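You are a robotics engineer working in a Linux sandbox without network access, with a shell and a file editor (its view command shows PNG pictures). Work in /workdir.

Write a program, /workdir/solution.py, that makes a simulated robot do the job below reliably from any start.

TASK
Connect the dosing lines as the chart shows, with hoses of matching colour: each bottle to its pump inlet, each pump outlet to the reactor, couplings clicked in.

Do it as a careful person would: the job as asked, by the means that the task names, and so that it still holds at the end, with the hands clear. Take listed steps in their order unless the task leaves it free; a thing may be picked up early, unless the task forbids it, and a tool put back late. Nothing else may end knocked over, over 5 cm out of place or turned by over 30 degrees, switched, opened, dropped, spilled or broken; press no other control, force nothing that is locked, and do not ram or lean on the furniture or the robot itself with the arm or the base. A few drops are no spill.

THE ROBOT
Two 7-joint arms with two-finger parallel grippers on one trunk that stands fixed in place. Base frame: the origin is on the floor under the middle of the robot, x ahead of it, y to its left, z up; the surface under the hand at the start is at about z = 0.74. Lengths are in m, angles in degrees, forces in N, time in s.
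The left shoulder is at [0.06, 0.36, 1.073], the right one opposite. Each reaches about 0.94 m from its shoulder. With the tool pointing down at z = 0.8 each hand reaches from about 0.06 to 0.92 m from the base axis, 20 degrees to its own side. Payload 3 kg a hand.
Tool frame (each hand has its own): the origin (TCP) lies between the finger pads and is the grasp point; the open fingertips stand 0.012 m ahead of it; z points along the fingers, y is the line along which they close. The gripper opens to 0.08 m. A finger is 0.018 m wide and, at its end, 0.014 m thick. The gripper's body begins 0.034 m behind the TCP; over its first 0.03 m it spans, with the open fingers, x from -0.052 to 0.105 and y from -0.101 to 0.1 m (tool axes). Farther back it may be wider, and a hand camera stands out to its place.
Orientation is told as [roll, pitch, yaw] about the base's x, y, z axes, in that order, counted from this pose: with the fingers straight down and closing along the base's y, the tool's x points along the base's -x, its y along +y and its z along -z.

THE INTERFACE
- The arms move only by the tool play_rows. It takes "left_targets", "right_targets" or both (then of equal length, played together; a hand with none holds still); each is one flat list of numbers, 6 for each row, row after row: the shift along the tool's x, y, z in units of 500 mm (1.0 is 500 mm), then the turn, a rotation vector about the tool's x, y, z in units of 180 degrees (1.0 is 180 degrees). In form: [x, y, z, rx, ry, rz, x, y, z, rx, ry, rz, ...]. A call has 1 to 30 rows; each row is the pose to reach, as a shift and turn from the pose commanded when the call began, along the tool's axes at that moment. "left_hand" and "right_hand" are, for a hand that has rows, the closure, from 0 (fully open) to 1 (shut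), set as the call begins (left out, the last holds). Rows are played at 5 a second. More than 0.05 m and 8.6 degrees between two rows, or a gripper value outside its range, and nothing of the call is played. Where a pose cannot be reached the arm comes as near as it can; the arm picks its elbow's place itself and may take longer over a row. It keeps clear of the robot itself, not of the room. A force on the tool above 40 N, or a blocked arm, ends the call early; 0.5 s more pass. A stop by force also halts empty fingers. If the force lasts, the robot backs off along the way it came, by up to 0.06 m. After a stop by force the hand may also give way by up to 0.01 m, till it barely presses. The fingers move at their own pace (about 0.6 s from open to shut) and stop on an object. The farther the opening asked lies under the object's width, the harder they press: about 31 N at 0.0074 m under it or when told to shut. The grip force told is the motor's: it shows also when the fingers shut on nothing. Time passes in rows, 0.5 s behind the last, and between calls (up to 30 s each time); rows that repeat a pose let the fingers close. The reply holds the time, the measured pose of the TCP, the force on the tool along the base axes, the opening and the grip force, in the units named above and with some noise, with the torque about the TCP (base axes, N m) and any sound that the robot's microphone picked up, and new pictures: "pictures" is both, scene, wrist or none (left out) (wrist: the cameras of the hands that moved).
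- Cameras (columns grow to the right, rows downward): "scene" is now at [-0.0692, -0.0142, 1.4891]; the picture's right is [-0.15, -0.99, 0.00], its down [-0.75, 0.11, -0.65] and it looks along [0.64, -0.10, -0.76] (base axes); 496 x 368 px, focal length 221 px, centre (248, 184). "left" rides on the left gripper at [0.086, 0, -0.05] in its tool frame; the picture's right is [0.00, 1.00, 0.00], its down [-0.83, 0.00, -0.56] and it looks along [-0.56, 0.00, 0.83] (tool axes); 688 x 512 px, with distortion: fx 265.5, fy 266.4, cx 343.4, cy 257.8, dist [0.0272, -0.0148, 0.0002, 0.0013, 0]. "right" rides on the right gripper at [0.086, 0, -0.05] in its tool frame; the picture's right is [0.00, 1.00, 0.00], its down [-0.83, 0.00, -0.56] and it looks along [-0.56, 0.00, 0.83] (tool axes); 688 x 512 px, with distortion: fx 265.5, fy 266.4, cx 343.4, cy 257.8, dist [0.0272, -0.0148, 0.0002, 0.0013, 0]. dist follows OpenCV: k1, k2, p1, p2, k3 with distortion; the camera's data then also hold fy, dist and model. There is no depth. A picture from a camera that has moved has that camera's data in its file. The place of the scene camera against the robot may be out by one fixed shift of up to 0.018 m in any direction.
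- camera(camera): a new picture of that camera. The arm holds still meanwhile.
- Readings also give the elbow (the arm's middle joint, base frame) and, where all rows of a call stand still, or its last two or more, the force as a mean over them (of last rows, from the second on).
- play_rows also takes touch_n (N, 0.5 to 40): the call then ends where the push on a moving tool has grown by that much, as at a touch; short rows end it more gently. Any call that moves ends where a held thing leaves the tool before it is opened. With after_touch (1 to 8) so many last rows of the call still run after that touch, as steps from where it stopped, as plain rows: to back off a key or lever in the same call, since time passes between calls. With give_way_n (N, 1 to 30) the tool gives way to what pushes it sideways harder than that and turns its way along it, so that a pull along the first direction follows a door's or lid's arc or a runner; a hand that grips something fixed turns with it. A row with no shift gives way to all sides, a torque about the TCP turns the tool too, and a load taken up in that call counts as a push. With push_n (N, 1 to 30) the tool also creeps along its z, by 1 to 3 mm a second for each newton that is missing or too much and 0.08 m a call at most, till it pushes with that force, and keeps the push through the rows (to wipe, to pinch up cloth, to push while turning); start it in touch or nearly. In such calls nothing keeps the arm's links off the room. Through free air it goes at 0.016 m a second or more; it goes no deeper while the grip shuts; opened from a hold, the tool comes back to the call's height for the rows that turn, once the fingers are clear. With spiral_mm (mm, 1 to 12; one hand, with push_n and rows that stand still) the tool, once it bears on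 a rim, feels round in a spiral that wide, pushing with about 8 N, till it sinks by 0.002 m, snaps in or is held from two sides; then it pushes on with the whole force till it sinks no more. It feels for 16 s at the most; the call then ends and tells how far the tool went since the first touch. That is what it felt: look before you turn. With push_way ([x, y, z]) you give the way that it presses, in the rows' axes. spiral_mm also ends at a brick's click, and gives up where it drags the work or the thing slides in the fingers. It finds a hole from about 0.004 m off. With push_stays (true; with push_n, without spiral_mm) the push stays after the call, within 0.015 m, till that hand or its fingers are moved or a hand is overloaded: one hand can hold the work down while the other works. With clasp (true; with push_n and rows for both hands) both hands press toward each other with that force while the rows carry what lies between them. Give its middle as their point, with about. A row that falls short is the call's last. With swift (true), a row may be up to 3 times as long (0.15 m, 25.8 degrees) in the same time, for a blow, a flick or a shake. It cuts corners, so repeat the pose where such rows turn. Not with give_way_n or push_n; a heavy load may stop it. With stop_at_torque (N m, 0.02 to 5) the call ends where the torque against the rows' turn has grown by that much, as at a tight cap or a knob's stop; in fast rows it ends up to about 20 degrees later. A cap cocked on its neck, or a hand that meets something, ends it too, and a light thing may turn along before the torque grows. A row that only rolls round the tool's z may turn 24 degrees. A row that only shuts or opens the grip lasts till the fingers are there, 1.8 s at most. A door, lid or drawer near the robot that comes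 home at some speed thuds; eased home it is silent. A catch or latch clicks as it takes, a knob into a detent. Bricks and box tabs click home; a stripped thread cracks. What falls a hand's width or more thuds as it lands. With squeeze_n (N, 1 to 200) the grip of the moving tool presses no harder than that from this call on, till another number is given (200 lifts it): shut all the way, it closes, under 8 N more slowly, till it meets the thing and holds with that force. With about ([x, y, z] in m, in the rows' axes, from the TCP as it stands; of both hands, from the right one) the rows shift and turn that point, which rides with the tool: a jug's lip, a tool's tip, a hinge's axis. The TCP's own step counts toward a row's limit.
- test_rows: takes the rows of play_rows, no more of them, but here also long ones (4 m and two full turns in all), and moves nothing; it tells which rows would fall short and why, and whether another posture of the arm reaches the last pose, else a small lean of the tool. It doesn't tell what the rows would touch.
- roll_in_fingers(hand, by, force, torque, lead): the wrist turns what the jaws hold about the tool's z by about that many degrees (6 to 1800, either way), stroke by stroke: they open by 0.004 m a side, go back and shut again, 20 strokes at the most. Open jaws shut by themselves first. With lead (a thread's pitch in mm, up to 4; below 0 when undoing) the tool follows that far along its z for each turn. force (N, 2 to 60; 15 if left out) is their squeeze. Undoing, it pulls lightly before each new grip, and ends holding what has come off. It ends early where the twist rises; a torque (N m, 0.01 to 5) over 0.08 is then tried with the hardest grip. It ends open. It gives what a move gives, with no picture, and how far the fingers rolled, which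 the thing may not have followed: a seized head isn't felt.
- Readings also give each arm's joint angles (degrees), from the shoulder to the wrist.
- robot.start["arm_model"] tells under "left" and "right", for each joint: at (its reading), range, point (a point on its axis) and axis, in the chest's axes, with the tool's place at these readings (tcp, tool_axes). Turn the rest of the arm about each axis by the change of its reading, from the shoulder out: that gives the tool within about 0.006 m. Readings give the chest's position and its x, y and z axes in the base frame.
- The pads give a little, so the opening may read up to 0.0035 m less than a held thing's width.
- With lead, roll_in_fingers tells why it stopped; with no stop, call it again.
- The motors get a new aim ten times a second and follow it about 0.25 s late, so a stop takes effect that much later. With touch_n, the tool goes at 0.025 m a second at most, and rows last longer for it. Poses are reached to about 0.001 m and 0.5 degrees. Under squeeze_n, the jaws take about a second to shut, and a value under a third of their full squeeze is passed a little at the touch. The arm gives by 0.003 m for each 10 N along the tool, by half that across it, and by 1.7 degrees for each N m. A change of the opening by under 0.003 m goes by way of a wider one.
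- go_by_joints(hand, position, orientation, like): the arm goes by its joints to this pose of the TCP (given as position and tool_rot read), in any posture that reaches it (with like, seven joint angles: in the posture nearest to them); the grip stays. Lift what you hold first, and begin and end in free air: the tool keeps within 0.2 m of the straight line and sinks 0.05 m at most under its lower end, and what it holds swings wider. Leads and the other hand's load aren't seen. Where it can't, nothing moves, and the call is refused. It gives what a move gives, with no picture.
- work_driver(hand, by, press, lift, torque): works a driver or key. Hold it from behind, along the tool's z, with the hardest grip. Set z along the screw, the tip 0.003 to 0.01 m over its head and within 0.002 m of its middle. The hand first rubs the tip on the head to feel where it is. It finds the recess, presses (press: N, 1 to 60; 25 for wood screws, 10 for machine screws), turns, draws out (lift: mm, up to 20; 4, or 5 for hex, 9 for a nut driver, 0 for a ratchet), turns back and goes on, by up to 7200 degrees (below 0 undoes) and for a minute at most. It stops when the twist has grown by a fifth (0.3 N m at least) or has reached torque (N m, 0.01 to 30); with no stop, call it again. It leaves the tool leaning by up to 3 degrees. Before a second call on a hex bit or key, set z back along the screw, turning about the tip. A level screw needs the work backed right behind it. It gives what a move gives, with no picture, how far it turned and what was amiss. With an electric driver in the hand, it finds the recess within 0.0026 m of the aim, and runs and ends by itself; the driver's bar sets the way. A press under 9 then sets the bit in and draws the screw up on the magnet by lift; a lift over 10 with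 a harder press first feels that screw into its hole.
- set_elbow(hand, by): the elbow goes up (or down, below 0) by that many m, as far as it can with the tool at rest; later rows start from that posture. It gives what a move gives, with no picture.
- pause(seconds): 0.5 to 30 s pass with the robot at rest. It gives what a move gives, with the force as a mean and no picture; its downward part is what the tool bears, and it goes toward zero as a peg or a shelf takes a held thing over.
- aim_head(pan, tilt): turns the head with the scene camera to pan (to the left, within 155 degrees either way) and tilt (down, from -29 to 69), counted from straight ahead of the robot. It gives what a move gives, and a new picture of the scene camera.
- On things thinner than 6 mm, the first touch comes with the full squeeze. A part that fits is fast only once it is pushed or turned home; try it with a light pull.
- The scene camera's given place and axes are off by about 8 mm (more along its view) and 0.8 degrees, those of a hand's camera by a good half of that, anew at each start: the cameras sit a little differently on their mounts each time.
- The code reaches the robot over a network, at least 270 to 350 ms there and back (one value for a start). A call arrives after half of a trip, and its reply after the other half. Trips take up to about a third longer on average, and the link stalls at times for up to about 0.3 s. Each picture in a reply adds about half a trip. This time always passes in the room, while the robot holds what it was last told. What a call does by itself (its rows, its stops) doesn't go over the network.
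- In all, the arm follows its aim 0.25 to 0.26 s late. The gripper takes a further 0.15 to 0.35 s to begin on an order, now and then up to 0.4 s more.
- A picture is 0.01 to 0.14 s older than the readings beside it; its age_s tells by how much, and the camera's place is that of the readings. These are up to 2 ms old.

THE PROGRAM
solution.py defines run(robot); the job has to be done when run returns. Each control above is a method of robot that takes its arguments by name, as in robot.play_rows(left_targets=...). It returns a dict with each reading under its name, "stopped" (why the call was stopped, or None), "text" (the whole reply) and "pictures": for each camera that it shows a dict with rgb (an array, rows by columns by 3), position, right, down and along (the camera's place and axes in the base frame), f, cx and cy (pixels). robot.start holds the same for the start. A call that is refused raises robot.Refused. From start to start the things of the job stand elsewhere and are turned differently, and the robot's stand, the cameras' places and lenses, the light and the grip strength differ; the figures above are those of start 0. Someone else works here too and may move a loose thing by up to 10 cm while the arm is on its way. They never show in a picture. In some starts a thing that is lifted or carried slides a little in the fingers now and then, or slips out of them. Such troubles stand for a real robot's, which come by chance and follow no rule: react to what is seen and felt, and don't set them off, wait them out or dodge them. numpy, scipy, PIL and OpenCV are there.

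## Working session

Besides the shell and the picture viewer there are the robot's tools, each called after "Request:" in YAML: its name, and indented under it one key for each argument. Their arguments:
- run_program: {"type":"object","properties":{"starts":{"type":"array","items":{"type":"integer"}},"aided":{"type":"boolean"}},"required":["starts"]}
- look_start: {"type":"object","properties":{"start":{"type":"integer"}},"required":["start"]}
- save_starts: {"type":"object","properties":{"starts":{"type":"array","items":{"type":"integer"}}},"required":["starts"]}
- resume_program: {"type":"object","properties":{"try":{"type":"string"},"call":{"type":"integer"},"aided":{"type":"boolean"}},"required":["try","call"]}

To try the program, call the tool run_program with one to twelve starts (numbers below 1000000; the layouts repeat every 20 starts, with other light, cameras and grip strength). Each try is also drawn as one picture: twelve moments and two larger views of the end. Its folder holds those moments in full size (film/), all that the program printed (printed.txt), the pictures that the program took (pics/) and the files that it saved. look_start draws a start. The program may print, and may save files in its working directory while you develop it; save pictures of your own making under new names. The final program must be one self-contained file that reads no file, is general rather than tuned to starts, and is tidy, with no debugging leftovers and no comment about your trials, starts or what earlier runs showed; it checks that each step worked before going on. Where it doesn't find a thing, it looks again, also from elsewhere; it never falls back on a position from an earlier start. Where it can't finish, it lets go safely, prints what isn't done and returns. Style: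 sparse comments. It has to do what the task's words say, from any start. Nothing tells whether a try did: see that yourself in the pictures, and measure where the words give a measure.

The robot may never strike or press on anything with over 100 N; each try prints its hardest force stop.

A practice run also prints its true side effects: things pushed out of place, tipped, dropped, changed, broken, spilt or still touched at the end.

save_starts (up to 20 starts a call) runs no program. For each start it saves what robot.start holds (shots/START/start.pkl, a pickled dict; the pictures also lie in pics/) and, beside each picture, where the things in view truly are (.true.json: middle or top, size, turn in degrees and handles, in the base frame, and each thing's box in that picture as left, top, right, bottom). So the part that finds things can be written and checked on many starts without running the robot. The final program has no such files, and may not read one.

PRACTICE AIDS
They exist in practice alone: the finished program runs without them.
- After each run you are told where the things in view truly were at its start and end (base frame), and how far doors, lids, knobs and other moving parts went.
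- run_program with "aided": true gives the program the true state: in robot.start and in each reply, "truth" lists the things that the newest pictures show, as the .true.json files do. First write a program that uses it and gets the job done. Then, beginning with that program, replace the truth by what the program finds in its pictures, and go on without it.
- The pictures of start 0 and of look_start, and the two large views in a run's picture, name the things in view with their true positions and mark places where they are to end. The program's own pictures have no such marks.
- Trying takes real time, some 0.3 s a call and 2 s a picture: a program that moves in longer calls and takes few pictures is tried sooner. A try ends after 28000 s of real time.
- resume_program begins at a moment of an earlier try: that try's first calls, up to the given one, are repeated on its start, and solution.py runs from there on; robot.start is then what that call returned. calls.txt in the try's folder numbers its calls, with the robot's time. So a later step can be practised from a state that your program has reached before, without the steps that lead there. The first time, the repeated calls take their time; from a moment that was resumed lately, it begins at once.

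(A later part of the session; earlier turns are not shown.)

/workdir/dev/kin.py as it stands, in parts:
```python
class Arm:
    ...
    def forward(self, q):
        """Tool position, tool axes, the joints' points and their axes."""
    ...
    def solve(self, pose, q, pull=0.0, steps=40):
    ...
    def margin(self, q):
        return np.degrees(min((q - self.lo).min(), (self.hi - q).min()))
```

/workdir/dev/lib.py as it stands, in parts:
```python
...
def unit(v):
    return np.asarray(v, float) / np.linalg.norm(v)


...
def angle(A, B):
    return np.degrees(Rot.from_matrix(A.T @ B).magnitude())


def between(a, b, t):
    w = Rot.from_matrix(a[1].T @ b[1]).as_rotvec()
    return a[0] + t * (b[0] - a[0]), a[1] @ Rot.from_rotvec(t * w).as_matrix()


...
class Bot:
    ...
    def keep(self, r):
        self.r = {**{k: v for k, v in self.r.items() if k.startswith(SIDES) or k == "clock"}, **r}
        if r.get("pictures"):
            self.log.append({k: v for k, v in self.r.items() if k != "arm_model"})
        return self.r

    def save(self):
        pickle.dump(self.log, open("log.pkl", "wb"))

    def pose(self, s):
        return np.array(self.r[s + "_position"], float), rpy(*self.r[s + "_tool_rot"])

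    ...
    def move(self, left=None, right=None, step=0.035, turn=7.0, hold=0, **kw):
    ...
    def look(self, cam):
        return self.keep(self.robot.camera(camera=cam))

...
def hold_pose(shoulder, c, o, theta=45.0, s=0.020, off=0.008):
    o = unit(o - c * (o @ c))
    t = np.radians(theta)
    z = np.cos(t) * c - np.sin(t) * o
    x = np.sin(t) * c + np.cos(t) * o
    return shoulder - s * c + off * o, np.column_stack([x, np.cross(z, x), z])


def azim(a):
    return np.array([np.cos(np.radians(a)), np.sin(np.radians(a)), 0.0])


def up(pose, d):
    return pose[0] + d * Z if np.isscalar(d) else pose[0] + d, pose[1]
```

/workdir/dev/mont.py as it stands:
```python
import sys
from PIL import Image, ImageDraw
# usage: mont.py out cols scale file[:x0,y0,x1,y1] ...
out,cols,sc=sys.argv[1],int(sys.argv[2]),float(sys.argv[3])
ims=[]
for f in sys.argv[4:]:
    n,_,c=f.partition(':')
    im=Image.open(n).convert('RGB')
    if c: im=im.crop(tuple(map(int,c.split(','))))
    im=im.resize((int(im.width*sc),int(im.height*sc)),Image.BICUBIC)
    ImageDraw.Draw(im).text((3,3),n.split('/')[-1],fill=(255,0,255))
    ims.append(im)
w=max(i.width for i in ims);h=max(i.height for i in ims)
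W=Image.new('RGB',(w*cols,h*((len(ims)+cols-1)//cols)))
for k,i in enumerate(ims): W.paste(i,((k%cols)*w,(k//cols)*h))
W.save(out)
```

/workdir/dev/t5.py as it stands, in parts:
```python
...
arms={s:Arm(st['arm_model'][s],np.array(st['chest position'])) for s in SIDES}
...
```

Request:
resume_program:
  try: "runs/013_start7"
  call: 3
  aided: true

```text
start 7: the program ran to its end; ended at 105 s after 65 calls; force stops 0; side effects: none; picture: runs/014_start7/film.png
truly, at the start (base frame, m): red hose middle [0.297, 0.059, 0.75]; red coupling middle [0.302, 0.239, 0.754], turned 133.0 degrees; red coupling middle [0.292, -0.121, 0.754], turned 131.0 degrees; yellow hose middle [0.344, 0.058, 0.75]; yellow coupling middle [0.349, 0.238, 0.754], turned 133.0 degrees; yellow coupling middle [0.339, -0.122, 0.754], turned 131.0 degrees; blue hose middle [0.391, 0.057, 0.75]; blue coupling middle [0.396, 0.237, 0.754], turned 133.0 degrees; blue coupling middle [0.386, -0.123, 0.754], turned 131.0 degrees; yellow hose middle [0.289, -0.398, 0.75]; yellow coupling middle [0.282, -0.218, 0.754], turned 137.0 degrees; yellow coupling middle [0.296, -0.578, 0.754], turned 135.0 degrees; blue hose middle [0.336, -0.396, 0.75]; blue coupling middle [0.329, -0.217, 0.754], turned 137.0 degrees; blue coupling middle [0.343, -0.576, 0.754], turned 135.0 degrees; red hose middle [0.383, -0.395, 0.75]
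truly, at the end (base frame, m): red hose middle [0.297, 0.059, 0.75]; red coupling middle [0.302, 0.239, 0.754], turned 133.0 degrees; red coupling middle [0.292, -0.121, 0.754], turned 131.0 degrees; yellow hose middle [0.344, 0.058, 0.75]; yellow coupling middle [0.349, 0.238, 0.754], turned 133.0 degrees; yellow coupling middle [0.339, -0.122, 0.754], turned 131.0 degrees; blue hose middle [0.391, 0.057, 0.75]; blue coupling middle [0.396, 0.237, 0.754], turned 133.0 degrees; blue coupling middle [0.386, -0.123, 0.754], turned 131.0 degrees; yellow hose middle [0.289, -0.398, 0.75]; yellow coupling middle [0.282, -0.218, 0.754], turned 137.0 degrees; yellow coupling middle [0.296, -0.578, 0.754], turned 135.0 degrees; blue hose middle [0.336, -0.396, 0.75]; blue coupling middle [0.329, -0.217, 0.754], turned 137.0 degrees; blue coupling middle [0.343, -0.576, 0.754], turned 135.0 degrees; red hose middle [0.383, -0.395, 0.75]
   68.5 [ 64.  39.  -7.  96. -67.  31. 105.] [0.1852, 0.1308, 1.2657] 0.0007 0.2
     70.0 [ 67.  28.  -6. 105. -66.  35. 106.] [0.1521, 0.1575, 1.3118] 0.0027 0.3
     72.1 [ 68.  11.   0. 107. -53.  48.  90.] [0.1139, 0.2291, 1.3625] 0.0021 0.4
left 0.054 20 76.8 [34.2, -42.7, -10.6, 134.2, 32.1, 63.5, -63.5]
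     80.0 [ 37.   6.  21. 122.  -2.   8.  -1.] [0.1315, 0.269, 1.3796] 0.0021 0.2
  short left [0.003  0.1474]
     82.2 [ 59.  28.  -9.  90. -40.  29.  63.] [0.1859, 0.179, 1.3143] 0.003 0.1
     84.0 [ 64.  38. -17.  94. -52.  16.  80.] [0.1967, 0.1395, 1.2708] 0.0021 0.3
     85.4 [ 61.  48. -17.  86. -50.  14.  80.] [0.219, 0.1136, 1.2231] 0.0028 0.6
     87.0 [ 67.  37. -20.  97. -54.  15.  84.] [0.1814, 0.1371, 1.2772] 0.0014 0.4
  short left [0.0036 0.427 ]
     89.1 [ 67.  16. -13. 104. -46.  30.  70.] [0.1408, 0.2164, 1.3552] 0.0036 0.4
[12.6, -37.5, -17.7, 140.5, -11.1, 75.7, -88.7]
0.29 -0.49 [(-30, "right hand would fall short: row 2 (row 2: the arm would meet the robot's body; short by 0.244 m and 0.0 degrees; another posture of the arm reaches t"), (0, 'every row is in reach'), (30, 'every row is in reach')]
0.29 -0.4 [(-30, "right hand would fall short: row 2 (row 2: the arm would meet the robot's body; short by 0.237 m and 0.0 degrees; another posture of the arm reaches t"), (0, "right hand would fall short: row 2 (row 2: the arm would meet the robot's body; short by 0.218 m and 0.0 degrees; another posture of the arm reaches t"), (30, 'every row is in reach')]
0.29 -0.3 [(-30, 'every row is in reach'), (0, 'right hand would fall short: row 2 (row 2: joint 2, 4 at its end (1 is at the shoulder); short by 0.197 m and 0.0 degrees; another posture of the arm '), (30, "right hand would fall short: row 2 (row 2: the arm would meet the robot's body; short by 0.213 m and 0.0 degrees; another posture of the arm reaches t")]
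0.335 -0.49 [(-30, 'every row is in reach'), (0, 'every row is in reach'), (30, 'every row is in reach')]
0.335 -0.4 [(-30, 'every row is in reach'), (0, 'every row is in reach'), (30, 'every row is in reach')]
0.335 -0.3 [(-30, 'every row is in reach'), (0, 'every row is in reach'), (30, 'every row is in reach')]
0.38 -0.49 [(-30, 'every row is in reach'), (0, 'every row is in reach'), (30, 'every row is in reach')]
0.38 -0.4 [(-30, 'every row is in reach'), (0, 'every row is in reach'), (30, 'every row is in reach')]
0.38 -0.3 [(-30, 'every row is in reach'), (0, 'every row is in reach'), (30, 'every row is in reach')]
```

```bash
cd /workdir; head -48 runs/014_start7/printed.txt | cut -c1-260
```

```text
right -0.054 15 11.6 [33.9, -42.9, -10.3, 134.4, 32.2, 63.4, -63.5]
  short right [0.0032 0.4822]
     13.8 [ 29. -47. -11. 164.  39.  33. -69.] [-0.0873, -0.461, 1.3482] 0.0032 0.5
     16.3 [  0. -36.  35. 163.  40.   6. -15.] [-0.0736, -0.3128, 1.3675] 0.0028 0.1
  short right [0.0032 0.1848]
     18.2 [ 20.  -4.  18. 170.  29. -32.  -8.] [0.1089, -0.3154, 1.3935] 0.0032 0.2
FELL SHORT clock: 19.3
left_position: [0.3986, 0.4519, 1.1506]
left_tool_rot: [-0.1, -0.1, -79.8]
left_contact_force: [-0.3, -0.2, -0.6]
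left_moment: [-0.02, -0.01, -0.02]
left_finger_gap: 0.08
left_grasp_force: 0.1
left_joint angles: [14.3, -41.8, -23.2, 141.8, -15.4, 78.2, -79.9]
left_elbow: [-0.0816, 0.4331
  short right [0.0647 0.1414]
     19.3 [ 19.  -2.  18. 169.  29. -33.  -8.] [0.1142, -0.3123, 1.3889] 0.0647 0.1
     21.4 [-35. -10.  71. 174.  14. -33.  10.] [0.083, -0.2778, 1.3897] 0.0015 0.1
FELL SHORT clock: 22.7
left_position: [0.3985, 0.4519, 1.1507]
left_tool_rot: [-0.1, -0.1, -79.8]
left_contact_force: [-0.6, 0.3, -0.8]
left_moment: [0.01, -0.02, 0.04]
left_finger_gap: 0.08
left_grasp_force: 0.0
left_joint angles: [14.3, -41.8, -23.2, 141.8, -15.4, 78.2, -79.9]
left_elbow: [-0.0837, 0.4299, 1
  short right [0.1741 0.1414]
     22.7 [-23.  -8.  60. 174.  19. -33.   4.] [0.0839, -0.2935, 1.3915] 0.1741 0.1
right -0.054 35 26.1 [34.0, -42.8, -10.4, 134.4, 32.3, 63.4, -63.6]
     28.2 [ 28. -47. -11. 163.  39.  34. -68.] [-0.0876, -0.4578, 1.3507] 0.0022 0.3
     29.9 [ 27. -32.   4. 162.  47.   6. -50.] [-0.0289, -0.4009, 1.3843] 0.0009 0.3
  short right [0.0038 0.384 ]
     31.9 [104. -25. -77. 170.  24. -32. -43.] [0.1672, -0.4559, 1.3691] 0.0038 0.4
FELL SHORT clock: 33.5
left_position: [0.3986, 0.4515, 1.1507]
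left_tool_rot: [-0.1, -0.1, -79.8]
left_contact_force: [0.0, -0.4, 0.8]
left_moment: [0.0, -0.01, -0.01]
left_finger_gap: 0.08
left_grasp_force: 0.1
left_joint angles: [14.3, -41.8, -23.1, 141.8, -15.4, 78.2, -79.9]
left_elbow: [-0.078, 0.4279, 1.3
  short right [0.049  0.2599]
     33.5 [112. -15. -93. 169.  -0. -33. -22.] [0.1672, -0.408, 1.3752] 0.049 0.3
     34.6 [ 98. -23. -76. 174.  13. -33. -35.] [0.152, -0.4523, 1.3715] 0.0009 0.1
     37.3 [ 11. -56.  13. 172.  49.  26. -49.] [-0.1567, -0.3857, 1.3146] 0.0024 0.2
right 0.054 20 39.5 [34.0, -42.7, -10.5, 134.2, 32.4, 63.6, -63.8]
```

```bash
cd /workdir
sed -n 48,70p runs/014_start7/printed.txt | cut -c1-200 | grep -v "^left_"; cat > dev/t8.py <<'EOF'
exec(open('dev/t5.py').read().split("if __name__")[0])
hp = lambda p, az: hold_pose(np.array(p), -Z, azim(az), s=0.025)
pump=[0.541,-0.208]
def dls(a,pose,q,k,w,steps=6):
    q=np.array(q,float)
    for _ in range(steps):
        p,A,points,axes=a.forward(q)
        e=np.concatenate([pose[0]-p,w*Rot.from_matrix(pose[1]@A.T).as_rotvec()])
        J=np.vstack([np.cross(axes,p-points).T,w*axes.T])
        inv=J.T@np.linalg.inv(J@J.T+1e-4*np.eye(6))
        q=np.clip(q+inv@e,a.lo,a.hi)
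    return q
for s,sg,cases in (("right",-1,((-0.054,15),(-0.054,35),(0.054,20))),("left",1,((-0.054,10),(0.054,20)))):
    m=lambda a:a if sg>0 else 360-a
    a=arms[s]
    for u,phi in cases:
        q=np.radians([34,-42.8,-10.4,134.4,32.3,63.4,-63.6]); last=a.forward(q)[:2]
        P=np.array([pump[0]+u,pump[1]-sg*0.045,0.8533+0.015]); az=m(180-phi); print(s,u,phi)
        for g in [hp([0.42,P[1]+sg*0.03,1.1],m(120)),hp(P+0.2*Z+0.02*azim(az),az),hp(P+0.06*Z+0.03*azim(az),az),hp(P,az)]:
            for k in range(20): q=dls(a,between(last,g,(k+1)/20),q,0,0.3)
            last=g; print('   ',np.degrees(q).round())
EOF
python3 dev/t8.py
```

```text
right 0.054 20 39.5 [34.0, -42.7, -10.5, 134.2, 32.4, 63.6, -63.8]
     41.5 [ 29. -47. -10. 164.  39.  33. -69.] [-0.0874, -0.4614, 1.3479] 0.0006 0.3
     43.8 [  3. -13.  22. 148.  30.   0. -23.] [0.0602, -0.3277, 1.398] 0.0025 0.4
     46.1 [ 57.  10. -40. 154. -14. -27.  15.] [0.1663, -0.2952, 1.376] 0.0014 0.1
     48.6 [ 21.  22.  -0. 146.   0. -33.   0.] [0.2418, -0.2926, 1.3368] 0.002 0.0
     50.9 [ 21.   7.  -0. 157.   0. -29.  -0.] [0.1712, -0.3189, 1.3751] 0.0016 0.0
     53.0 [ 19. -30.   2. 162.   2.   4.  -1.] [-0.0229, -0.3854, 1.3863] 0.0015 0.1
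[12.9, -37.2, -18.0, 140.0, -10.9, 76.1, -88.7]
left -0.054 10 59.2 [34.0, -42.7, -10.3, 134.2, 32.0, 63.5, -63.3]
  short left [0.0041 0.3162]
     62.5 [ 37.   6.  21. 122.  -4.   7.   1.] [0.1306, 0.2685, 1.3791] 0.0041 0.3
     65.0 [ 63.  20.  -2.  98. -52.  44.  85.] [0.1446, 0.1962, 1.3386] 0.0024 0.3
     67.0 [ 66.  30.  -6. 102. -65.  35. 103.] [0.1592, 0.1523, 1.3083] 0.0012 0.5
     68.5 [ 64.  39.  -7.  96. -67.  31. 105.] [0.1852, 0.1308, 1.2657] 0.0007 0.2
     70.0 [ 67.  28.  -6. 105. -66.  35. 106.] [0.1521, 0.1575, 1.3118] 0.0027 0.3
     72.1 [ 68.  11.   0. 107. -53.  48.  90.] [0.1139, 0.2291, 1.3625] 0.0021 0.4
left 0.054 20 76.8 [34.2, -42.7, -10.6, 134.2, 32.1, 63.5, -63.5]
     80.0 [ 37.   6.  21. 122.  -2.   8.  -1.] [0.1315, 0.269, 1.3796] 0.0021 0.2
  short left [0.003  0.1474]
     82.2 [ 59.  28.  -9.  90. -40.  29.  63.] [0.1859, 0.179, 1.3143] 0.003 0.1
     84.0 [ 64.  38. -17.  94. -52.  16.  80.] [0.1967, 0.1395, 1.2708] 0.0021 0.3
     85.4 [ 61.  48. -17.  86. -50.  14.  80.] [0.219, 0.1136, 1.2231] 0.0028 0.6
     87.0 [ 67.  37. -20.  97. -54.  15.  84.] [0.1814, 0.1371, 1.2772] 0.0014 0.4
right -0.054 15
    [ 28. -47. -10. 164.  39.  33. -68.]
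    [  0. -36.  36. 163.  41.   6. -16.]
    [ 20.  -3.  18. 169.  30. -33.  -8.]
    [ 32.  14.   2. 163.  20. -33.  -2.]
right -0.054 35
    [ 28. -47. -10. 164.  39.  33. -68.]
    [ 26. -32.   4. 162.  48.   7. -49.]
    [104. -30. -76. 169.  32. -33. -52.]
    [ 140.  -27. -118.  164.    9.  -33.  -34.]
right 0.054 20
    [ 28. -47. -10. 164.  39.  33. -68.]
    [  4. -13.  22. 148.  32.  -0. -25.]
    [ 56.  10. -40. 153. -14. -27.  15.]
    [ 48.  25. -32. 145. -19. -33.  24.]
left -0.054 10
    [ 36.   6.  23. 122.  -3.   7.   0.]
    [ 63.  20.  -1.  98. -53.  44.  85.]
    [ 65.  30.  -5. 102. -65.  35. 102.]
    [ 64.  39.  -7.  96. -67.  31. 106.]
left 0.054 20
    [ 36.   6.  23. 122.  -3.   7.   0.]
    [ 58.  28.  -8.  90. -41.  29.  63.]
    [ 63.  38. -16.  94. -53.  17.  80.]
    [ 61.  49. -16.  85. -52.  15.  81.]
```

```bash
cd /workdir
cat > dev/t9.py <<'EOF'
exec(open('dev/t5.py').read().split("if __name__")[0])
import time
hp = lambda p, az: hold_pose(np.array(p), -Z, azim(az), s=0.025)
def step(a,pose,q,n):
    for _ in range(n):
        p,A,points,axes=a.forward(q)
        e=np.concatenate([pose[0]-p,0.3*Rot.from_matrix(pose[1]@A.T).as_rotvec()])
        J=np.vstack([np.cross(axes,p-points).T,0.3*axes.T])
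        dq=J.T@np.linalg.solve(J@J.T+1e-4*np.eye(6),e)
        q=q+dq*min(1,0.3/max(np.abs(dq).max(),1e-9))
    return q,np.linalg.norm(e)
def swivel(a,q,sg):
    p,A,pts,ax=a.forward(q); S,E,W=pts[1],pts[3],pts[4]
    d=unit(W-S); upv=unit(Z-d*d[2]); side=np.cross(upv,d)*sg
    return np.degrees(np.arctan2((E-S)@side,(E-S)@upv))
def sim(a,q,path):
    q,e=step(a,path[0],q,12); q0=q; m=a.margin(q); qs=[q]
    for f,g in zip(path,path[1:]):
        n=int(max(np.linalg.norm(g[0]-f[0])/0.025,angle(g[1],f[1])/6))+1
        for k in range(n):
            q,e=step(a,between(f,g,(k+1)/n),q,2); m=min(m,a.margin(q),40-4000*max(e-0.004,0))
        qs.append(q)
    return m,qs
if __name__=='__main__':
  a=arms['right']; sg=-1
  for pump in ([0.535,-0.21],[0.535,-0.09],[0.535,0.025],[0.535,0.21],[0.65,-0.14],[0.65,0.14]):
    o=np.array(pump+[0.8533]); xt=np.clip(o[0]-0.19,0.40,0.48)
    for u,phis in ((0.054,(20,28)),(0,(25,38)),(-0.054,(40,52))):
      for phi in phis:
        Pp=o+[u,0.045,0]; az=180+phi; row=''
        path=[hp([xt,0.05,1.05],255),hp([o[0]-0.14,Pp[1]+0.05,1.03],252),hp([o[0]-0.11,Pp[1]+0.03,0.92],243),hp(Pp+0.045*Z+0.035*azim(az),az),hp(Pp+0.02*Z,az),hp(Pp,az),hp(Pp+0.05*Z+0.05*azim(az),az)]
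        for q3 in (-50,-25,0,25,50):
            q=np.radians([50-0.85*q3,-12,q3,142,68,18,-85])
            if q3: 
                pass
            m,qs=sim(a,q,path)
            d=np.degrees(qs[-2])
            row+=' | %3d(sw %3d>%3d q5 %4d)'%(m,swivel(a,qs[0],sg),swivel(a,qs[-2],sg),d[4])
        print(pump,'%6.3f'%u,phi,row,flush=True)
EOF
time python3 dev/t9.py
```

```text
[0.535, -0.21]  0.054 20  | -19(sw  10> 50 q5   43) | -109(sw   5> 64 q5   44) |  -8(sw   0> -7 q5  166) | -16(sw  -6>  0 q5  179) | -26(sw -12>  4 q5  189)
[0.535, -0.21]  0.054 28  | -12(sw  10> 51 q5   40) | -109(sw   5> 64 q5   45) |  10(sw   0> -7 q5  147) |   7(sw  -6>  0 q5  156) |   0(sw -12>  4 q5  164)
[0.535, -0.21]  0.000 25  | -22(sw  10> 53 q5   38) | -109(sw   5> 66 q5   41) |  -8(sw   0> -3 q5  167) | -11(sw  -6>  1 q5  175) | -18(sw -12>  5 q5  182)
[0.535, -0.21]  0.000 38  |  -9(sw  10> 53 q5   36) | -109(sw   5> 66 q5   43) |  10(sw   0> -4 q5  139) |  11(sw  -6>  0 q5  143) |  11(sw -12>  4 q5  147)
[0.535, -0.21] -0.054 40  | -14(sw  10> 56 q5   33) | -109(sw   5> 68 q5   40) |  10(sw   0> -1 q5  145) |  11(sw  -6>  0 q5  147) |  11(sw -12>  2 q5  149)
[0.535, -0.21] -0.054 52  |   0(sw  10> 55 q5   34) | -109(sw   5> 66 q5   47) |  10(sw   0> -1 q5  124) |  11(sw  -6>  0 q5  125) |  11(sw -12>  2 q5  125)
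[0.535, -0.09]  0.054 20  | -31(sw  10> 52 q5   51) |  -4(sw   5>-19 q5  164) | -31(sw   0>-12 q5  190) | -50(sw  -6> -7 q5  206) | -58(sw -12> -2 q5  215)
[0.535, -0.09]  0.054 28  | -31(sw  10> 52 q5   48) |  11(sw   5>-17 q5  148) |  -7(sw   0> -8 q5  167) | -21(sw  -6> -3 q5  182) | -30(sw -12>  0 q5  192)
[0.535, -0.09]  0.000 25  | -31(sw  10> 54 q5   47) | -20(sw   5>-14 q5  175) | -41(sw   0> -7 q5  193) | -47(sw  -6> -1 q5  204) | -50(sw -12>  3 q5  210)
[0.535, -0.09]  0.000 38  | -31(sw  10> 55 q5   43) |  13(sw   5>-13 q5  146) |   6(sw   0> -4 q5  157) |  -4(sw  -6>  1 q5  168) | -13(sw -12>  5 q5  177)
[0.535, -0.09] -0.054 40  | -31(sw  10> 57 q5   40) |  -4(sw   5> -9 q5  158) |  -4(sw   0> -2 q5  167) | -11(sw  -6>  2 q5  175) | -19(sw -12>  6 q5  183)
[0.535, -0.09] -0.054 52  | -31(sw  10> 57 q5   40) |  21(sw   5> -8 q5  136) |  23(sw   0> -2 q5  140) |  18(sw  -6>  2 q5  145) |  13(sw -12>  7 q5  150)
[0.535, 0.025]  0.054 20  |  22(sw  10>-22 q5  132) |   6(sw   5>-22 q5  157) | -13(sw   0>-24 q5  177) | -27(sw  -6>-25 q5  191) | -33(sw -12>-25 q5  197)
[0.535, 0.025]  0.054 28  |  26(sw  10>-24 q5  128) |  14(sw   5>-17 q5  146) |  -2(sw   0>-15 q5  165) | -15(sw  -6>-15 q5  178) | -21(sw -12>-15 q5  184)
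[0.535, 0.025]  0.000 25  |  15(sw  10>-26 q5  146) |  -3(sw   5>-23 q5  166) | -21(sw   0>-22 q5  184) | -34(sw  -6>-21 q5  197) | -40(sw -12>-20 q5  203)
[0.535, 0.025]  0.000 38  |  25(sw  10>-24 q5  136) |  12(sw   5>-15 q5  148) |  -1(sw   0>-10 q5  162) | -12(sw  -6> -7 q5  173) | -16(sw -12> -6 q5  177)
[0.535, 0.025] -0.054 40  |  13(sw  10>-23 q5  147) |  -2(sw   5>-15 q5  161) | -16(sw   0>-10 q5  174) | -25(sw  -6> -7 q5  183) | -28(sw -12> -5 q5  186)
[0.535, 0.025] -0.054 52  |  26(sw  10>-20 q5  135) |  22(sw   5>-11 q5  141) |  15(sw   0> -4 q5  148) |   7(sw  -6>  0 q5  156) |   3(sw -12>  2 q5  160)
[0.535, 0.21]  0.054 20  |  25(sw  10>-55 q5   60) |  24(sw   5>-53 q5   57) |  17(sw   0>-50 q5   52) |  22(sw  -6>-46 q5   44) |  23(sw -12>-42 q5   36)
[0.535, 0.21]  0.054 28  |  26(sw  10>-45 q5   65) |  23(sw   5>-41 q5   60) |  16(sw   0>-38 q5   54) |  21(sw  -6>-33 q5   43) |  23(sw -12>-31 q5   34)
[0.535, 0.21]  0.000 25  |  26(sw  10>-48 q5   65) |  20(sw   5>-46 q5   61) |  14(sw   0>-44 q5   57) |  18(sw  -6>-40 q5   47) |  22(sw -12>-37 q5   39)
[0.535, 0.21]  0.000 38  |  26(sw  10>-28 q5   77) |  26(sw   5>-23 q5   69) |  23(sw   0>-19 q5   57) |  22(sw  -6>-17 q5   42) |  22(sw -12>-16 q5   31)
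[0.535, 0.21] -0.054 40  |  25(sw  10>-21 q5   83) |  23(sw   5>-18 q5   77) |  20(sw   0>-14 q5   62) |  21(sw  -6>-14 q5   44) |  21(sw -12>-15 q5   33)
[0.535, 0.21] -0.054 52  |  26(sw  10>-17 q5  106) |  22(sw   5> -4 q5  110) |  14(sw   0>  8 q5   49) |  15(sw  -6>  2 q5   30) |  16(sw -12>  0 q5   19)
[0.65, -0.14]  0.054 20  |  29(sw   7>-37 q5  121) |  33(sw   3>-21 q5  124) |  26(sw   0>-10 q5  134) |  12(sw  -2> -6 q5  148) |   3(sw  -6> -4 q5  158)
[0.65, -0.14]  0.054 28  |  29(sw   7>-37 q5  121) |  33(sw   3>-21 q5  120) |  34(sw   0> -9 q5  123) |  31(sw  -2>  0 q5  131) |  23(sw  -6>  3 q5  140)
[0.65, -0.14]  0.000 25  |  29(sw   7>-34 q5  128) |  28(sw   3>-19 q5  134) |  16(sw   0>-10 q5  145) |   5(sw  -2> -4 q5  157) |  -2(sw  -6> -2 q5  166)
[0.65, -0.14]  0.000 38  |  29(sw   7>-33 q5  123) |  33(sw   3>-18 q5  122) |  34(sw   0> -6 q5  124) |  34(sw  -2>  1 q5  128) |  29(sw  -6>  7 q5  134)
[0.65, -0.14] -0.054 40  |  29(sw   7>-29 q5  127) |  33(sw   3>-14 q5  129) |  31(sw   0> -5 q5  132) |  25(sw  -2>  1 q5  138) |  19(sw  -6>  6 q5  144)
[0.65, -0.14] -0.054 52  |  29(sw   7>-28 q5  118) |  33(sw   3>-14 q5  115) |  34(sw   0> -4 q5  115) |  34(sw  -2>  2 q5  115) |  35(sw  -6> 10 q5  116)
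[0.65, 0.14]  0.054 20  |  24(sw   7>-52 q5   67) |  27(sw   3>-46 q5   59) |  24(sw   0>-43 q5   54) |  20(sw  -2>-40 q5   49) |  20(sw  -6>-36 q5   42)
[0.65, 0.14]  0.054 28  |  28(sw   7>-44 q5   75) |  32(sw   3>-35 q5   64) |  23(sw   0>-30 q5   56) |  17(sw  -2>-27 q5   48) |  17(sw  -6>-23 q5   40)
[0.65, 0.14]  0.000 25  |  33(sw   7>-42 q5   74) |  28(sw   3>-36 q5   65) |  20(sw   0>-33 q5   60) |  15(sw  -2>-30 q5   55) |  16(sw  -6>-28 q5   47)
[0.65, 0.14]  0.000 38  |  35(sw   7>-32 q5   90) |  32(sw   3>-18 q5   77) |  27(sw   0>-11 q5   65) |  24(sw  -2> -7 q5   52) |  23(sw  -6> -5 q5   39)
[0.65, 0.14] -0.054 40  |  35(sw   7>-27 q5  100) |  27(sw   3>-10 q5   91) |  14(sw   0> -1 q5   80) |  17(sw  -2>  1 q5   57) |  18(sw  -6>  0 q5   42)
[0.65, 0.14] -0.054 52  |  35(sw   7>-26 q5  106) |  36(sw   3> -9 q5   98) |  22(sw   0> 11 q5   83) |  18(sw  -2> 16 q5   49) |  19(sw  -6> 14 q5   31)
real	0m2.129s
user	0m2.077s
sys	0m0.078s
```

```bash
cd /workdir; ls runs/00[3-7]*/pics/*.png | wc -l; python3 dev/mont.py dev/a.png 3 3 dev/x/058_right.png:470,360,688,512 dev/x/057_left.png:60,180,278,332 dev/x/064_left.png:350,280,568,432 dev/x/009_scene.png:0,0,218,152 dev/x/025_scene.png:150,0,368,152 dev/x/052_scene.png:220,0,438,152
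```

```text
73
```

View /workdir/dev/a.png

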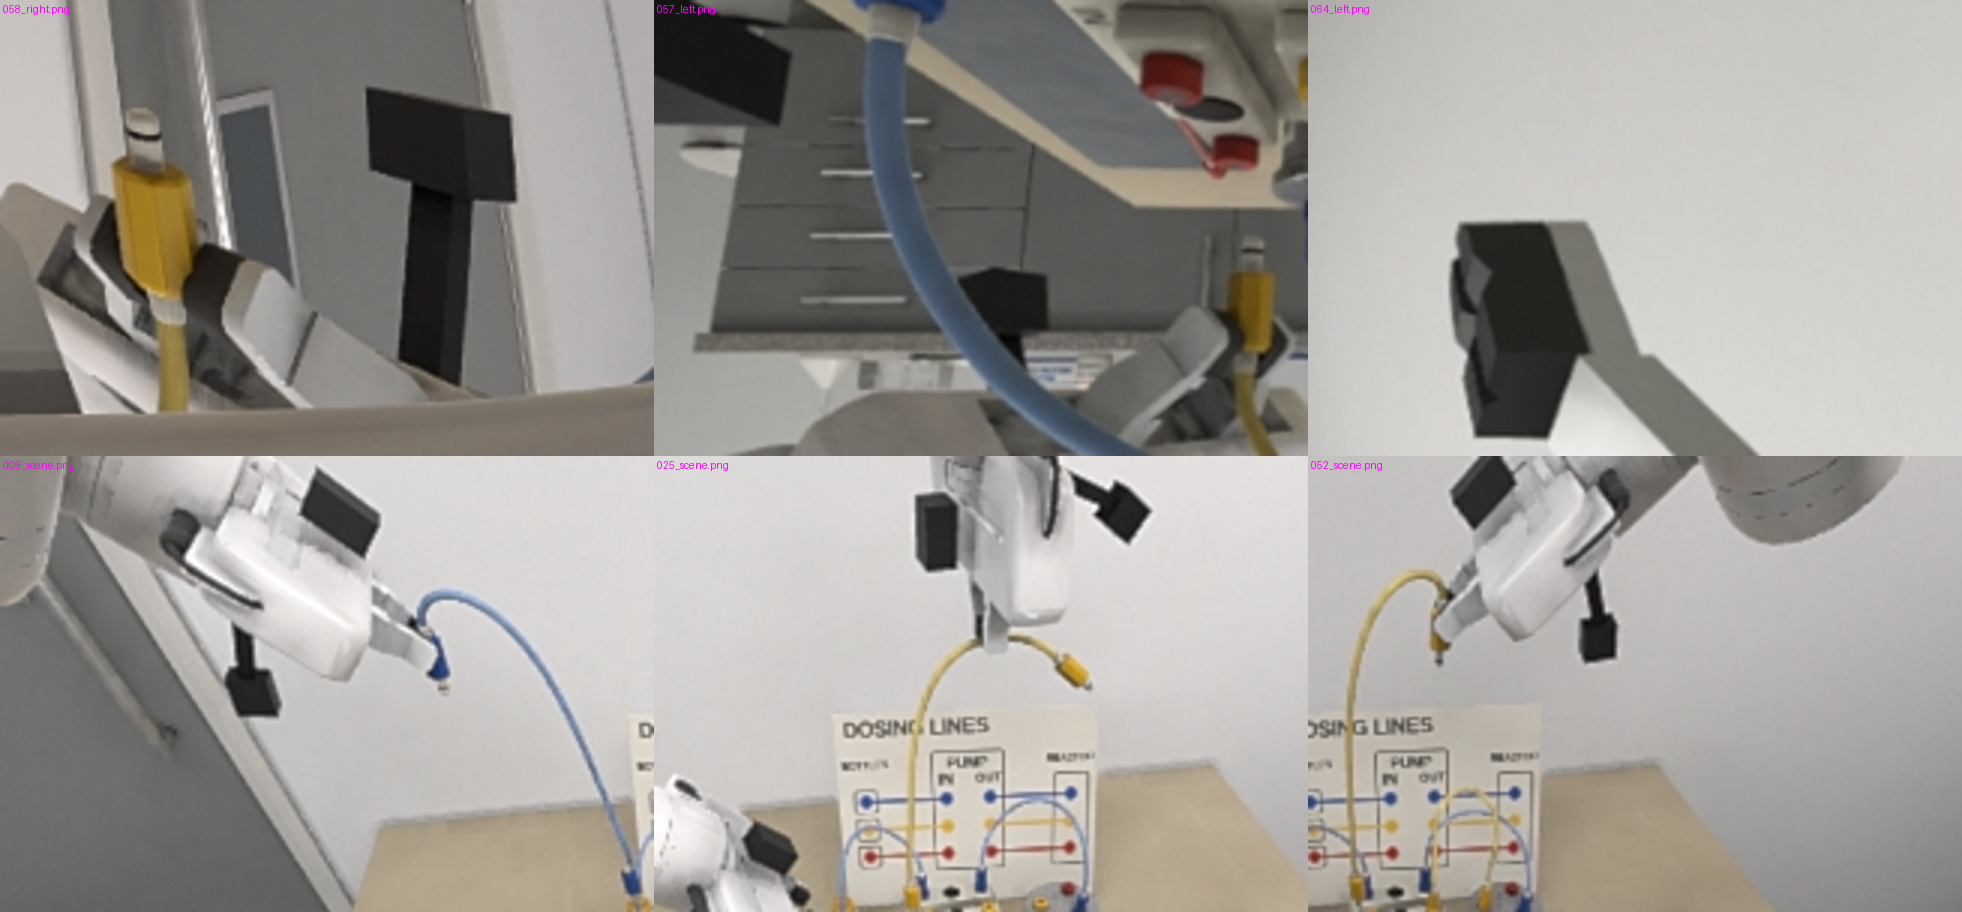

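```bash
cd /workdir; cat > dev/e12.py <<'EOF'


def coup(b, name):
    return sorted([(np.array(t["centre"]).tolist(), t.get("tilt"), t["yaw"]) for t in b.r["truth"] if t["name"] == name + " coupling" and t["centre"][2] > 0.77], key=lambda k: k[0][2])


def run(robot):
    b = Bot(robot)
    b.keep(robot.pause(seconds=0.5))
    b.look("right")
    k = coup(b, "blue")
    print(k)
    c = np.array(k[0][0])
    s, az = "right", 255
    g = hold_pose(c - 0.007 * Z, -Z, azim(az), s=0.025)
    b.move(**{s: up(g, 0.05 * azim(az)), s + "_hand": 0.4})
    for th in (45, 40, 35, 30, 25):
        g = hold_pose(c - 0.007 * Z, -Z, azim(az), theta=th, s=0.025)
        b.move(**{s: g}, step=0.012, hold=5, pictures="both")
        print(th, coup(b, "blue")[0], b.r[s + "_mean force"])
    b.look("left")
    b.save()
EOF
cat dev/lib.py dev/e12.py > solution.py
```

```text
(no output)
```

Request:
resume_program:
  try: "runs/008_start0"
  call: 18
  aided: true

```text
start 0: the program ran to its end; ended at 44 s after 9 calls; force stops 0; side effects: dp blue hose0 is still touched; picture: runs/015_start0/film.png
truly, at the start (base frame, m): red hose middle [0.404, 0.118, 0.75]; red coupling middle [0.411, 0.297, 0.754], turned 132.0 degrees; red coupling middle [0.396, -0.062, 0.754], turned 130.0 degrees; yellow hose middle [0.451, 0.116, 0.75]; yellow coupling middle [0.458, 0.295, 0.754], turned 132.0 degrees; yellow coupling middle [0.443, -0.064, 0.754], turned 130.0 degrees; blue hose middle [0.498, 0.114, 0.75]; blue coupling middle [0.505, 0.294, 0.754], turned 132.0 degrees; blue coupling middle [0.49, -0.066, 0.754], turned 130.0 degrees; yellow hose middle [0.402, -0.371, 0.75]; yellow coupling middle [0.407, -0.191, 0.754], turned 133.0 degrees; yellow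 coupling middle [0.396, -0.551, 0.754], turned 131.0 degrees; blue hose middle [0.449, -0.372, 0.75]; blue coupling middle [0.454, -0.192, 0.754], turned 133.0 degrees; blue coupling middle [0.443, -0.552, 0.754], turned 131.0 degrees; red hose middle [0.496, -0.374, 0.75]
truly, at the end (base frame, m): red hose middle [0.404, 0.118, 0.75]; red coupling middle [0.411, 0.297, 0.754], turned 131.0 degrees; red coupling middle [0.396, -0.062, 0.754], turned 132.0 degrees; yellow hose middle [0.451, 0.116, 0.75]; yellow coupling middle [0.458, 0.295, 0.754], turned 131.0 degrees; yellow coupling middle [0.443, -0.064, 0.754], turned 129.0 degrees; blue hose middle [0.452, 0.14, 1.059]; blue coupling middle [0.479, 0.243, 1.113], turned -113.0 degrees; blue coupling middle [0.446, 0.121, 0.893], turned -100.0 degrees; yellow hose middle [0.402, -0.371, 0.75]; yellow coupling middle [0.407, -0.191, 0.754], turned 133.0 degrees; yellow coupling middle [0.396, -0.551, 0.754], turned 131.0 degrees; blue hose middle [0.449, -0.372, 0.75]; blue coupling middle [0.454, -0.192, 0.754], turned 133.0 degrees; blue coupling middle [0.443, -0.552, 0.754], turned 131.0 degrees; red hose middle [0.496, -0.374, 0.75]
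[([0.441, 0.097, 0.899], 1, -99.0), ([0.479, 0.243, 1.113], 55, -113.0)]
45 ([0.441, 0.097, 0.898], 1, -99.0) [0.05, 0.19, 0.13]
40 ([0.441, 0.101, 0.898], 1, -100.0) [-0.01, -0.09, 0.22]
35 ([0.443, 0.108, 0.896], 2, -100.0) [0.12, -0.23, -0.07]
30 ([0.444, 0.115, 0.894], 2, -100.0) [0.0, -0.05, -0.04]
25 ([0.446, 0.121, 0.893], 3, -100.0) [-0.01, -0.25, 0.21]
```

```bash
cd /workdir
cat > dev/t10.py <<'EOF'
exec(open('dev/t9.py').read().split("if __name__")[0].replace('exec(open(\'dev/t5.py\').read().split("','exec(open("dev/t5.py").read().split("if __name__")[0])#') if False else '')
src=open('dev/t9.py').read(); exec(src[:src.rindex("if __name__")])
TH=44
hp = lambda p, az: hold_pose(np.array(p), -Z, azim(az), theta=TH, s=0.025)
a=arms['right']; sg=-1
def paths(o,Pp,az,var):
    xt=np.clip(o[0]-0.19,0.40,0.48)
    y1,az1,z2,y2,az2,u2=var
    return [hp([xt,0.05,1.05],255),hp([o[0]-0.14,max(Pp[1]+0.05,y1),1.0],az1),hp([o[0]+u2,Pp[1]+y2,z2],az2),hp(Pp+0.045*Z+0.035*azim(az),az),hp(Pp+0.02*Z,az),hp(Pp,az),hp(Pp+0.05*Z+0.05*azim(az),az)]
for var in [(-9,252,0.92,0.03,243,-0.11),(-0.03,260,0.91,0.03,255,-0.11),(0.0,265,0.91,0.05,255,-0.12)]:
  print(var)
  for pump in ([0.535,-0.21],[0.535,-0.15],[0.535,-0.09],[0.535,-0.03],[0.535,0.025],[0.6,-0.1]):
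    o=np.array(pump+[0.8533])
    for u,phi in ((0.054,25),(0,36),(-0.054,50)):
        Pp=o+[u,0.045,0]; az=180+phi; row=''
        path=paths(o,Pp,az,var)
        for q3 in (-70,-55,-40,-25,-10,5):
            q=np.radians([50-0.85*q3,-12,q3,142,68,18,-85])
            m,qs=sim(a,q,path)
            d=np.degrees(qs[-2])
            row+=' | %4d(%3d %4d)'%(m,swivel(a,qs[-2],sg),d[4])
        print(pump,'%6.3f'%u,phi,row,flush=True)
EOF
sed -i 1d dev/t10.py; time python3 dev/t10.py
```

```text
(-9, 252, 0.92, 0.03, 243, -0.11)
[0.535, -0.21]  0.054 25  |  -11( 46   41) |  -12( 47   42) |  -15( 53   44) |  -39(-23  137) |    9(-11  146) |    9( -5  154)
[0.535, -0.21]  0.000 36  |   -9( 49   35) |   -9( 51   37) |  -12( 56   40) |  -39(-16  135) |    9( -6  139) |   10( -2  142)
[0.535, -0.21] -0.054 50  |    0( 51   32) |   -1( 53   34) |   -3( 57   40) |  -39( -8  125) |    9( -2  126) |   10( -1  127)
[0.535, -0.15]  0.054 25  |  -14( 45   46) |  -15( 47   47) |  -27( 55   48) |   14(-18  145) |    1(-10  156) |   -6( -5  166)
[0.535, -0.15]  0.000 36  |  -12( 48   39) |  -13( 51   40) |  -27( 58   43) |   14(-13  142) |   14( -6  148) |   10( -2  153)
[0.535, -0.15] -0.054 50  |   -6( 51   34) |   -7( 53   36) |  -27( 60   42) |   14( -7  132) |   15( -3  134) |   16( -1  136)
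[0.535, -0.09]  0.054 25  |  -17( 47   51) |  -21( 51   51) |   21(-27  136) |    8(-17  151) |   -4(-12  164) |  -16( -9  175)
[0.535, -0.09]  0.000 36  |  -15( 49   44) |  -17( 53   45) |   21(-23  139) |   10(-12  148) |    4( -7  155) |    0( -3  163)
[0.535, -0.09] -0.054 50  |  -10( 52   39) |  -15( 56   41) |   21(-18  134) |   23( -8  138) |   22( -4  141) |   19( -1  144)
[0.535, -0.03]  0.054 25  |   -1(-38  124) |   26(-31  127) |   24(-23  136) |   10(-18  150) |   -2(-15  163) |  -13(-14  175)
[0.535, -0.03]  0.000 36  |   -1(-37  131) |   26(-30  134) |   19(-21  141) |    9(-14  149) |    0(-10  159) |   -7( -7  167)
[0.535, -0.03] -0.054 50  |   -1(-32  132) |   26(-25  133) |   25(-16  137) |   22(-10  141) |   18( -5  145) |   13( -1  150)
[0.535, 0.025]  0.054 25  |   26(-28  117) |   26(-24  120) |   25(-20  129) |   18(-17  143) |    6(-17  156) |   -3(-17  166)
[0.535, 0.025]  0.000 36  |   26(-30  130) |   26(-27  132) |   23(-21  137) |   14(-16  146) |    4(-13  155) |   -3(-11  164)
[0.535, 0.025] -0.054 50  |   26(-26  132) |   26(-23  133) |   26(-17  136) |   21(-12  141) |   17( -7  146) |   11( -4  152)
[0.6, -0.1]  0.054 25  |  -55( -3  171) |   -1(-39  122) |   28(-28  124) |   29(-19  128) |   25(-13  136) |   16( -9  144)
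[0.6, -0.1]  0.000 36  |  -41(  4  162) |   -1(-36  127) |   28(-25  128) |   29(-16  131) |   28(-10  135) |   22( -5  141)
[0.6, -0.1] -0.054 50  |  -41( 12  143) |   -1(-30  124) |   28(-19  124) |   29(-12  125) |   30( -6  126) |   30( -2  128)
(-0.03, 260, 0.91, 0.03, 255, -0.11)
[0.535, -0.21]  0.054 25  |  -16( 53   44) |  -18( 57   45) |  -26( 68   47) |   15(-17  141) |   12( -9  148) |    9( -5  154)
[0.535, -0.21]  0.000 36  |  -12( 56   40) |  -14( 59   42) |  -20( 69   46) |   15(-10  137) |   16( -5  140) |   16( -2  143)
[0.535, -0.21] -0.054 50  |   -3( 56   39) |   -4( 59   42) |  -10( 69   49) |   15( -4  126) |   16( -2  126) |   15(  0  127)
[0.535, -0.15]  0.054 25  |  -19( 53   48) |  -23( 57   48) |   11(-34  134) |   13(-17  145) |    3(-11  155) |   -5( -6  164)
[0.535, -0.15]  0.000 36  |  -16( 56   43) |  -18( 60   44) |    7(-26  135) |   16(-12  143) |   14( -6  148) |   11( -3  152)
[0.535, -0.15] -0.054 50  |   -9( 58   40) |  -11( 61   43) |  -20(-19  129) |   18( -7  133) |   19( -3  134) |   20( -1  136)
[0.535, -0.09]  0.054 25  |  -26( 57   51) |  -56( 64   50) |   22(-28  135) |   11(-18  148) |   -1(-13  160) |  -12(-10  171)
[0.535, -0.09]  0.000 36  |  -22( 59   46) |  -56( 66   47) |   22(-23  139) |   11(-13  147) |    5( -8  154) |    0( -4  161)
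[0.535, -0.09] -0.054 50  |  -15( 61   44) |  -56( 67   46) |   22(-17  134) |   23( -8  138) |   22( -4  141) |   20( -1  143)
[0.535, -0.03]  0.054 25  |    6(-37  124) |   26(-32  127) |   26(-24  134) |   13(-19  147) |    1(-16  160) |   -9(-14  171)
[0.535, -0.03]  0.000 36  |    6(-36  132) |   26(-30  134) |   20(-22  140) |   10(-15  148) |    1(-10  157) |   -6( -7  166)
[0.535, -0.03] -0.054 50  |    6(-31  132) |   26(-25  133) |   26(-17  136) |   22(-10  141) |   18( -5  145) |   13( -2  150)
[0.535, 0.025]  0.054 25  |   26(-29  116) |   26(-26  118) |   26(-20  126) |   20(-17  140) |    8(-17  153) |    0(-17  164)
[0.535, 0.025]  0.000 36  |   26(-30  129) |   26(-27  131) |   24(-22  137) |   14(-16  146) |    4(-13  155) |   -3(-11  164)
[0.535, 0.025] -0.054 50  |   26(-27  132) |   26(-23  133) |   26(-17  136) |   21(-11  141) |   16( -7  146) |   10( -3  153)
[0.6, -0.1]  0.054 25  |  -55( -4  169) |    0(-39  122) |   28(-29  124) |   29(-20  128) |   26(-13  135) |   17( -9  143)
[0.6, -0.1]  0.000 36  |  -36(  4  162) |    0(-35  127) |   28(-25  128) |   29(-16  131) |   28(-10  135) |   23( -5  140)
[0.6, -0.1] -0.054 50  |  -14( 13  144) |    0(-29  124) |   28(-19  124) |   29(-12  125) |   30( -6  126) |   30( -2  128)
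(0.0, 265, 0.91, 0.05, 255, -0.12)
[0.535, -0.21]  0.054 25  |  -18( 57   45) |  -21( 61   46) |   16(-27  135) |   16(-15  142) |   12( -9  148) |    8( -5  154)
[0.535, -0.21]  0.000 36  |  -14( 59   42) |  -16( 63   44) |  -25(-19  134) |   16( -9  138) |   16( -5  140) |   16( -2  143)
[0.535, -0.21] -0.054 50  |   -5( 59   42) |   -7( 63   45) |   16( -9  125) |   16( -3  126) |   16( -2  126) |   15(  0  127)
[0.535, -0.15]  0.054 25  |  -23( 58   48) |  -28( 64   48) |   21(-26  138) |   11(-16  147) |    2(-10  156) |   -5( -6  165)
[0.535, -0.15]  0.000 36  |  -19( 61   44) |  -23( 66   45) |   19(-20  138) |   16(-11  143) |   14( -6  148) |   10( -2  153)
[0.535, -0.15] -0.054 50  |  -11( 62   43) |  -15( 67   46) |   21(-12  131) |   22( -6  133) |   21( -3  134) |   21( -1  136)
[0.535, -0.09]  0.054 25  |  -45( 60   51) |  -56( -2  199) |   23(-27  136) |   11(-18  148) |   -1(-13  160) |  -12(-10  171)
[0.535, -0.09]  0.000 36  |  -45( 63   47) |  -31(  5  185) |   21(-22  139) |   11(-13  147) |    5( -8  154) |    0( -4  161)
[0.535, -0.09] -0.054 50  |  -45( 64   45) |  -10( 11  163) |   23(-16  134) |   24( -8  138) |   22( -4  141) |   20( -1  143)
[0.535, -0.03]  0.054 25  |   15(-37  124) |   26(-32  127) |   26(-24  134) |   13(-19  147) |    1(-16  159) |   -8(-14  170)
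[0.535, -0.03]  0.000 36  |   15(-35  132) |   26(-30  134) |   20(-22  140) |   11(-15  148) |    1(-10  157) |   -6( -7  166)
[0.535, -0.03] -0.054 50  |   15(-30  132) |   26(-24  133) |   26(-17  136) |   22(-10  140) |   18( -5  145) |   13( -2  150)
[0.535, 0.025]  0.054 25  |   26(-30  116) |   26(-26  118) |   26(-21  126) |   21(-17  139) |    9(-17  152) |    0(-17  163)
[0.535, 0.025]  0.000 36  |   26(-31  129) |   26(-28  131) |   24(-22  136) |   15(-17  145) |    5(-13  155) |   -2(-11  163)
[0.535, 0.025] -0.054 50  |   26(-27  131) |   26(-24  133) |   27(-18  136) |   21(-12  140) |   17( -7  146) |   11( -3  152)
[0.6, -0.1]  0.054 25  | -308(-41  122) |   27(-37  123) |   28(-28  124) |   29(-19  128) |   26(-13  135) |   17( -9  143)
[0.6, -0.1]  0.000 36  | -308(-37  127) |   27(-34  127) |   28(-24  128) |   29(-16  131) |   28(-10  135) |   23( -5  140)
[0.6, -0.1] -0.054 50  | -308(-32  124) |   27(-28  124) |   28(-19  124) |   29(-12  125) |   30( -6  126) |   30( -2  128)
real	0m3.338s
user	0m3.187s
sys	0m0.106s
```

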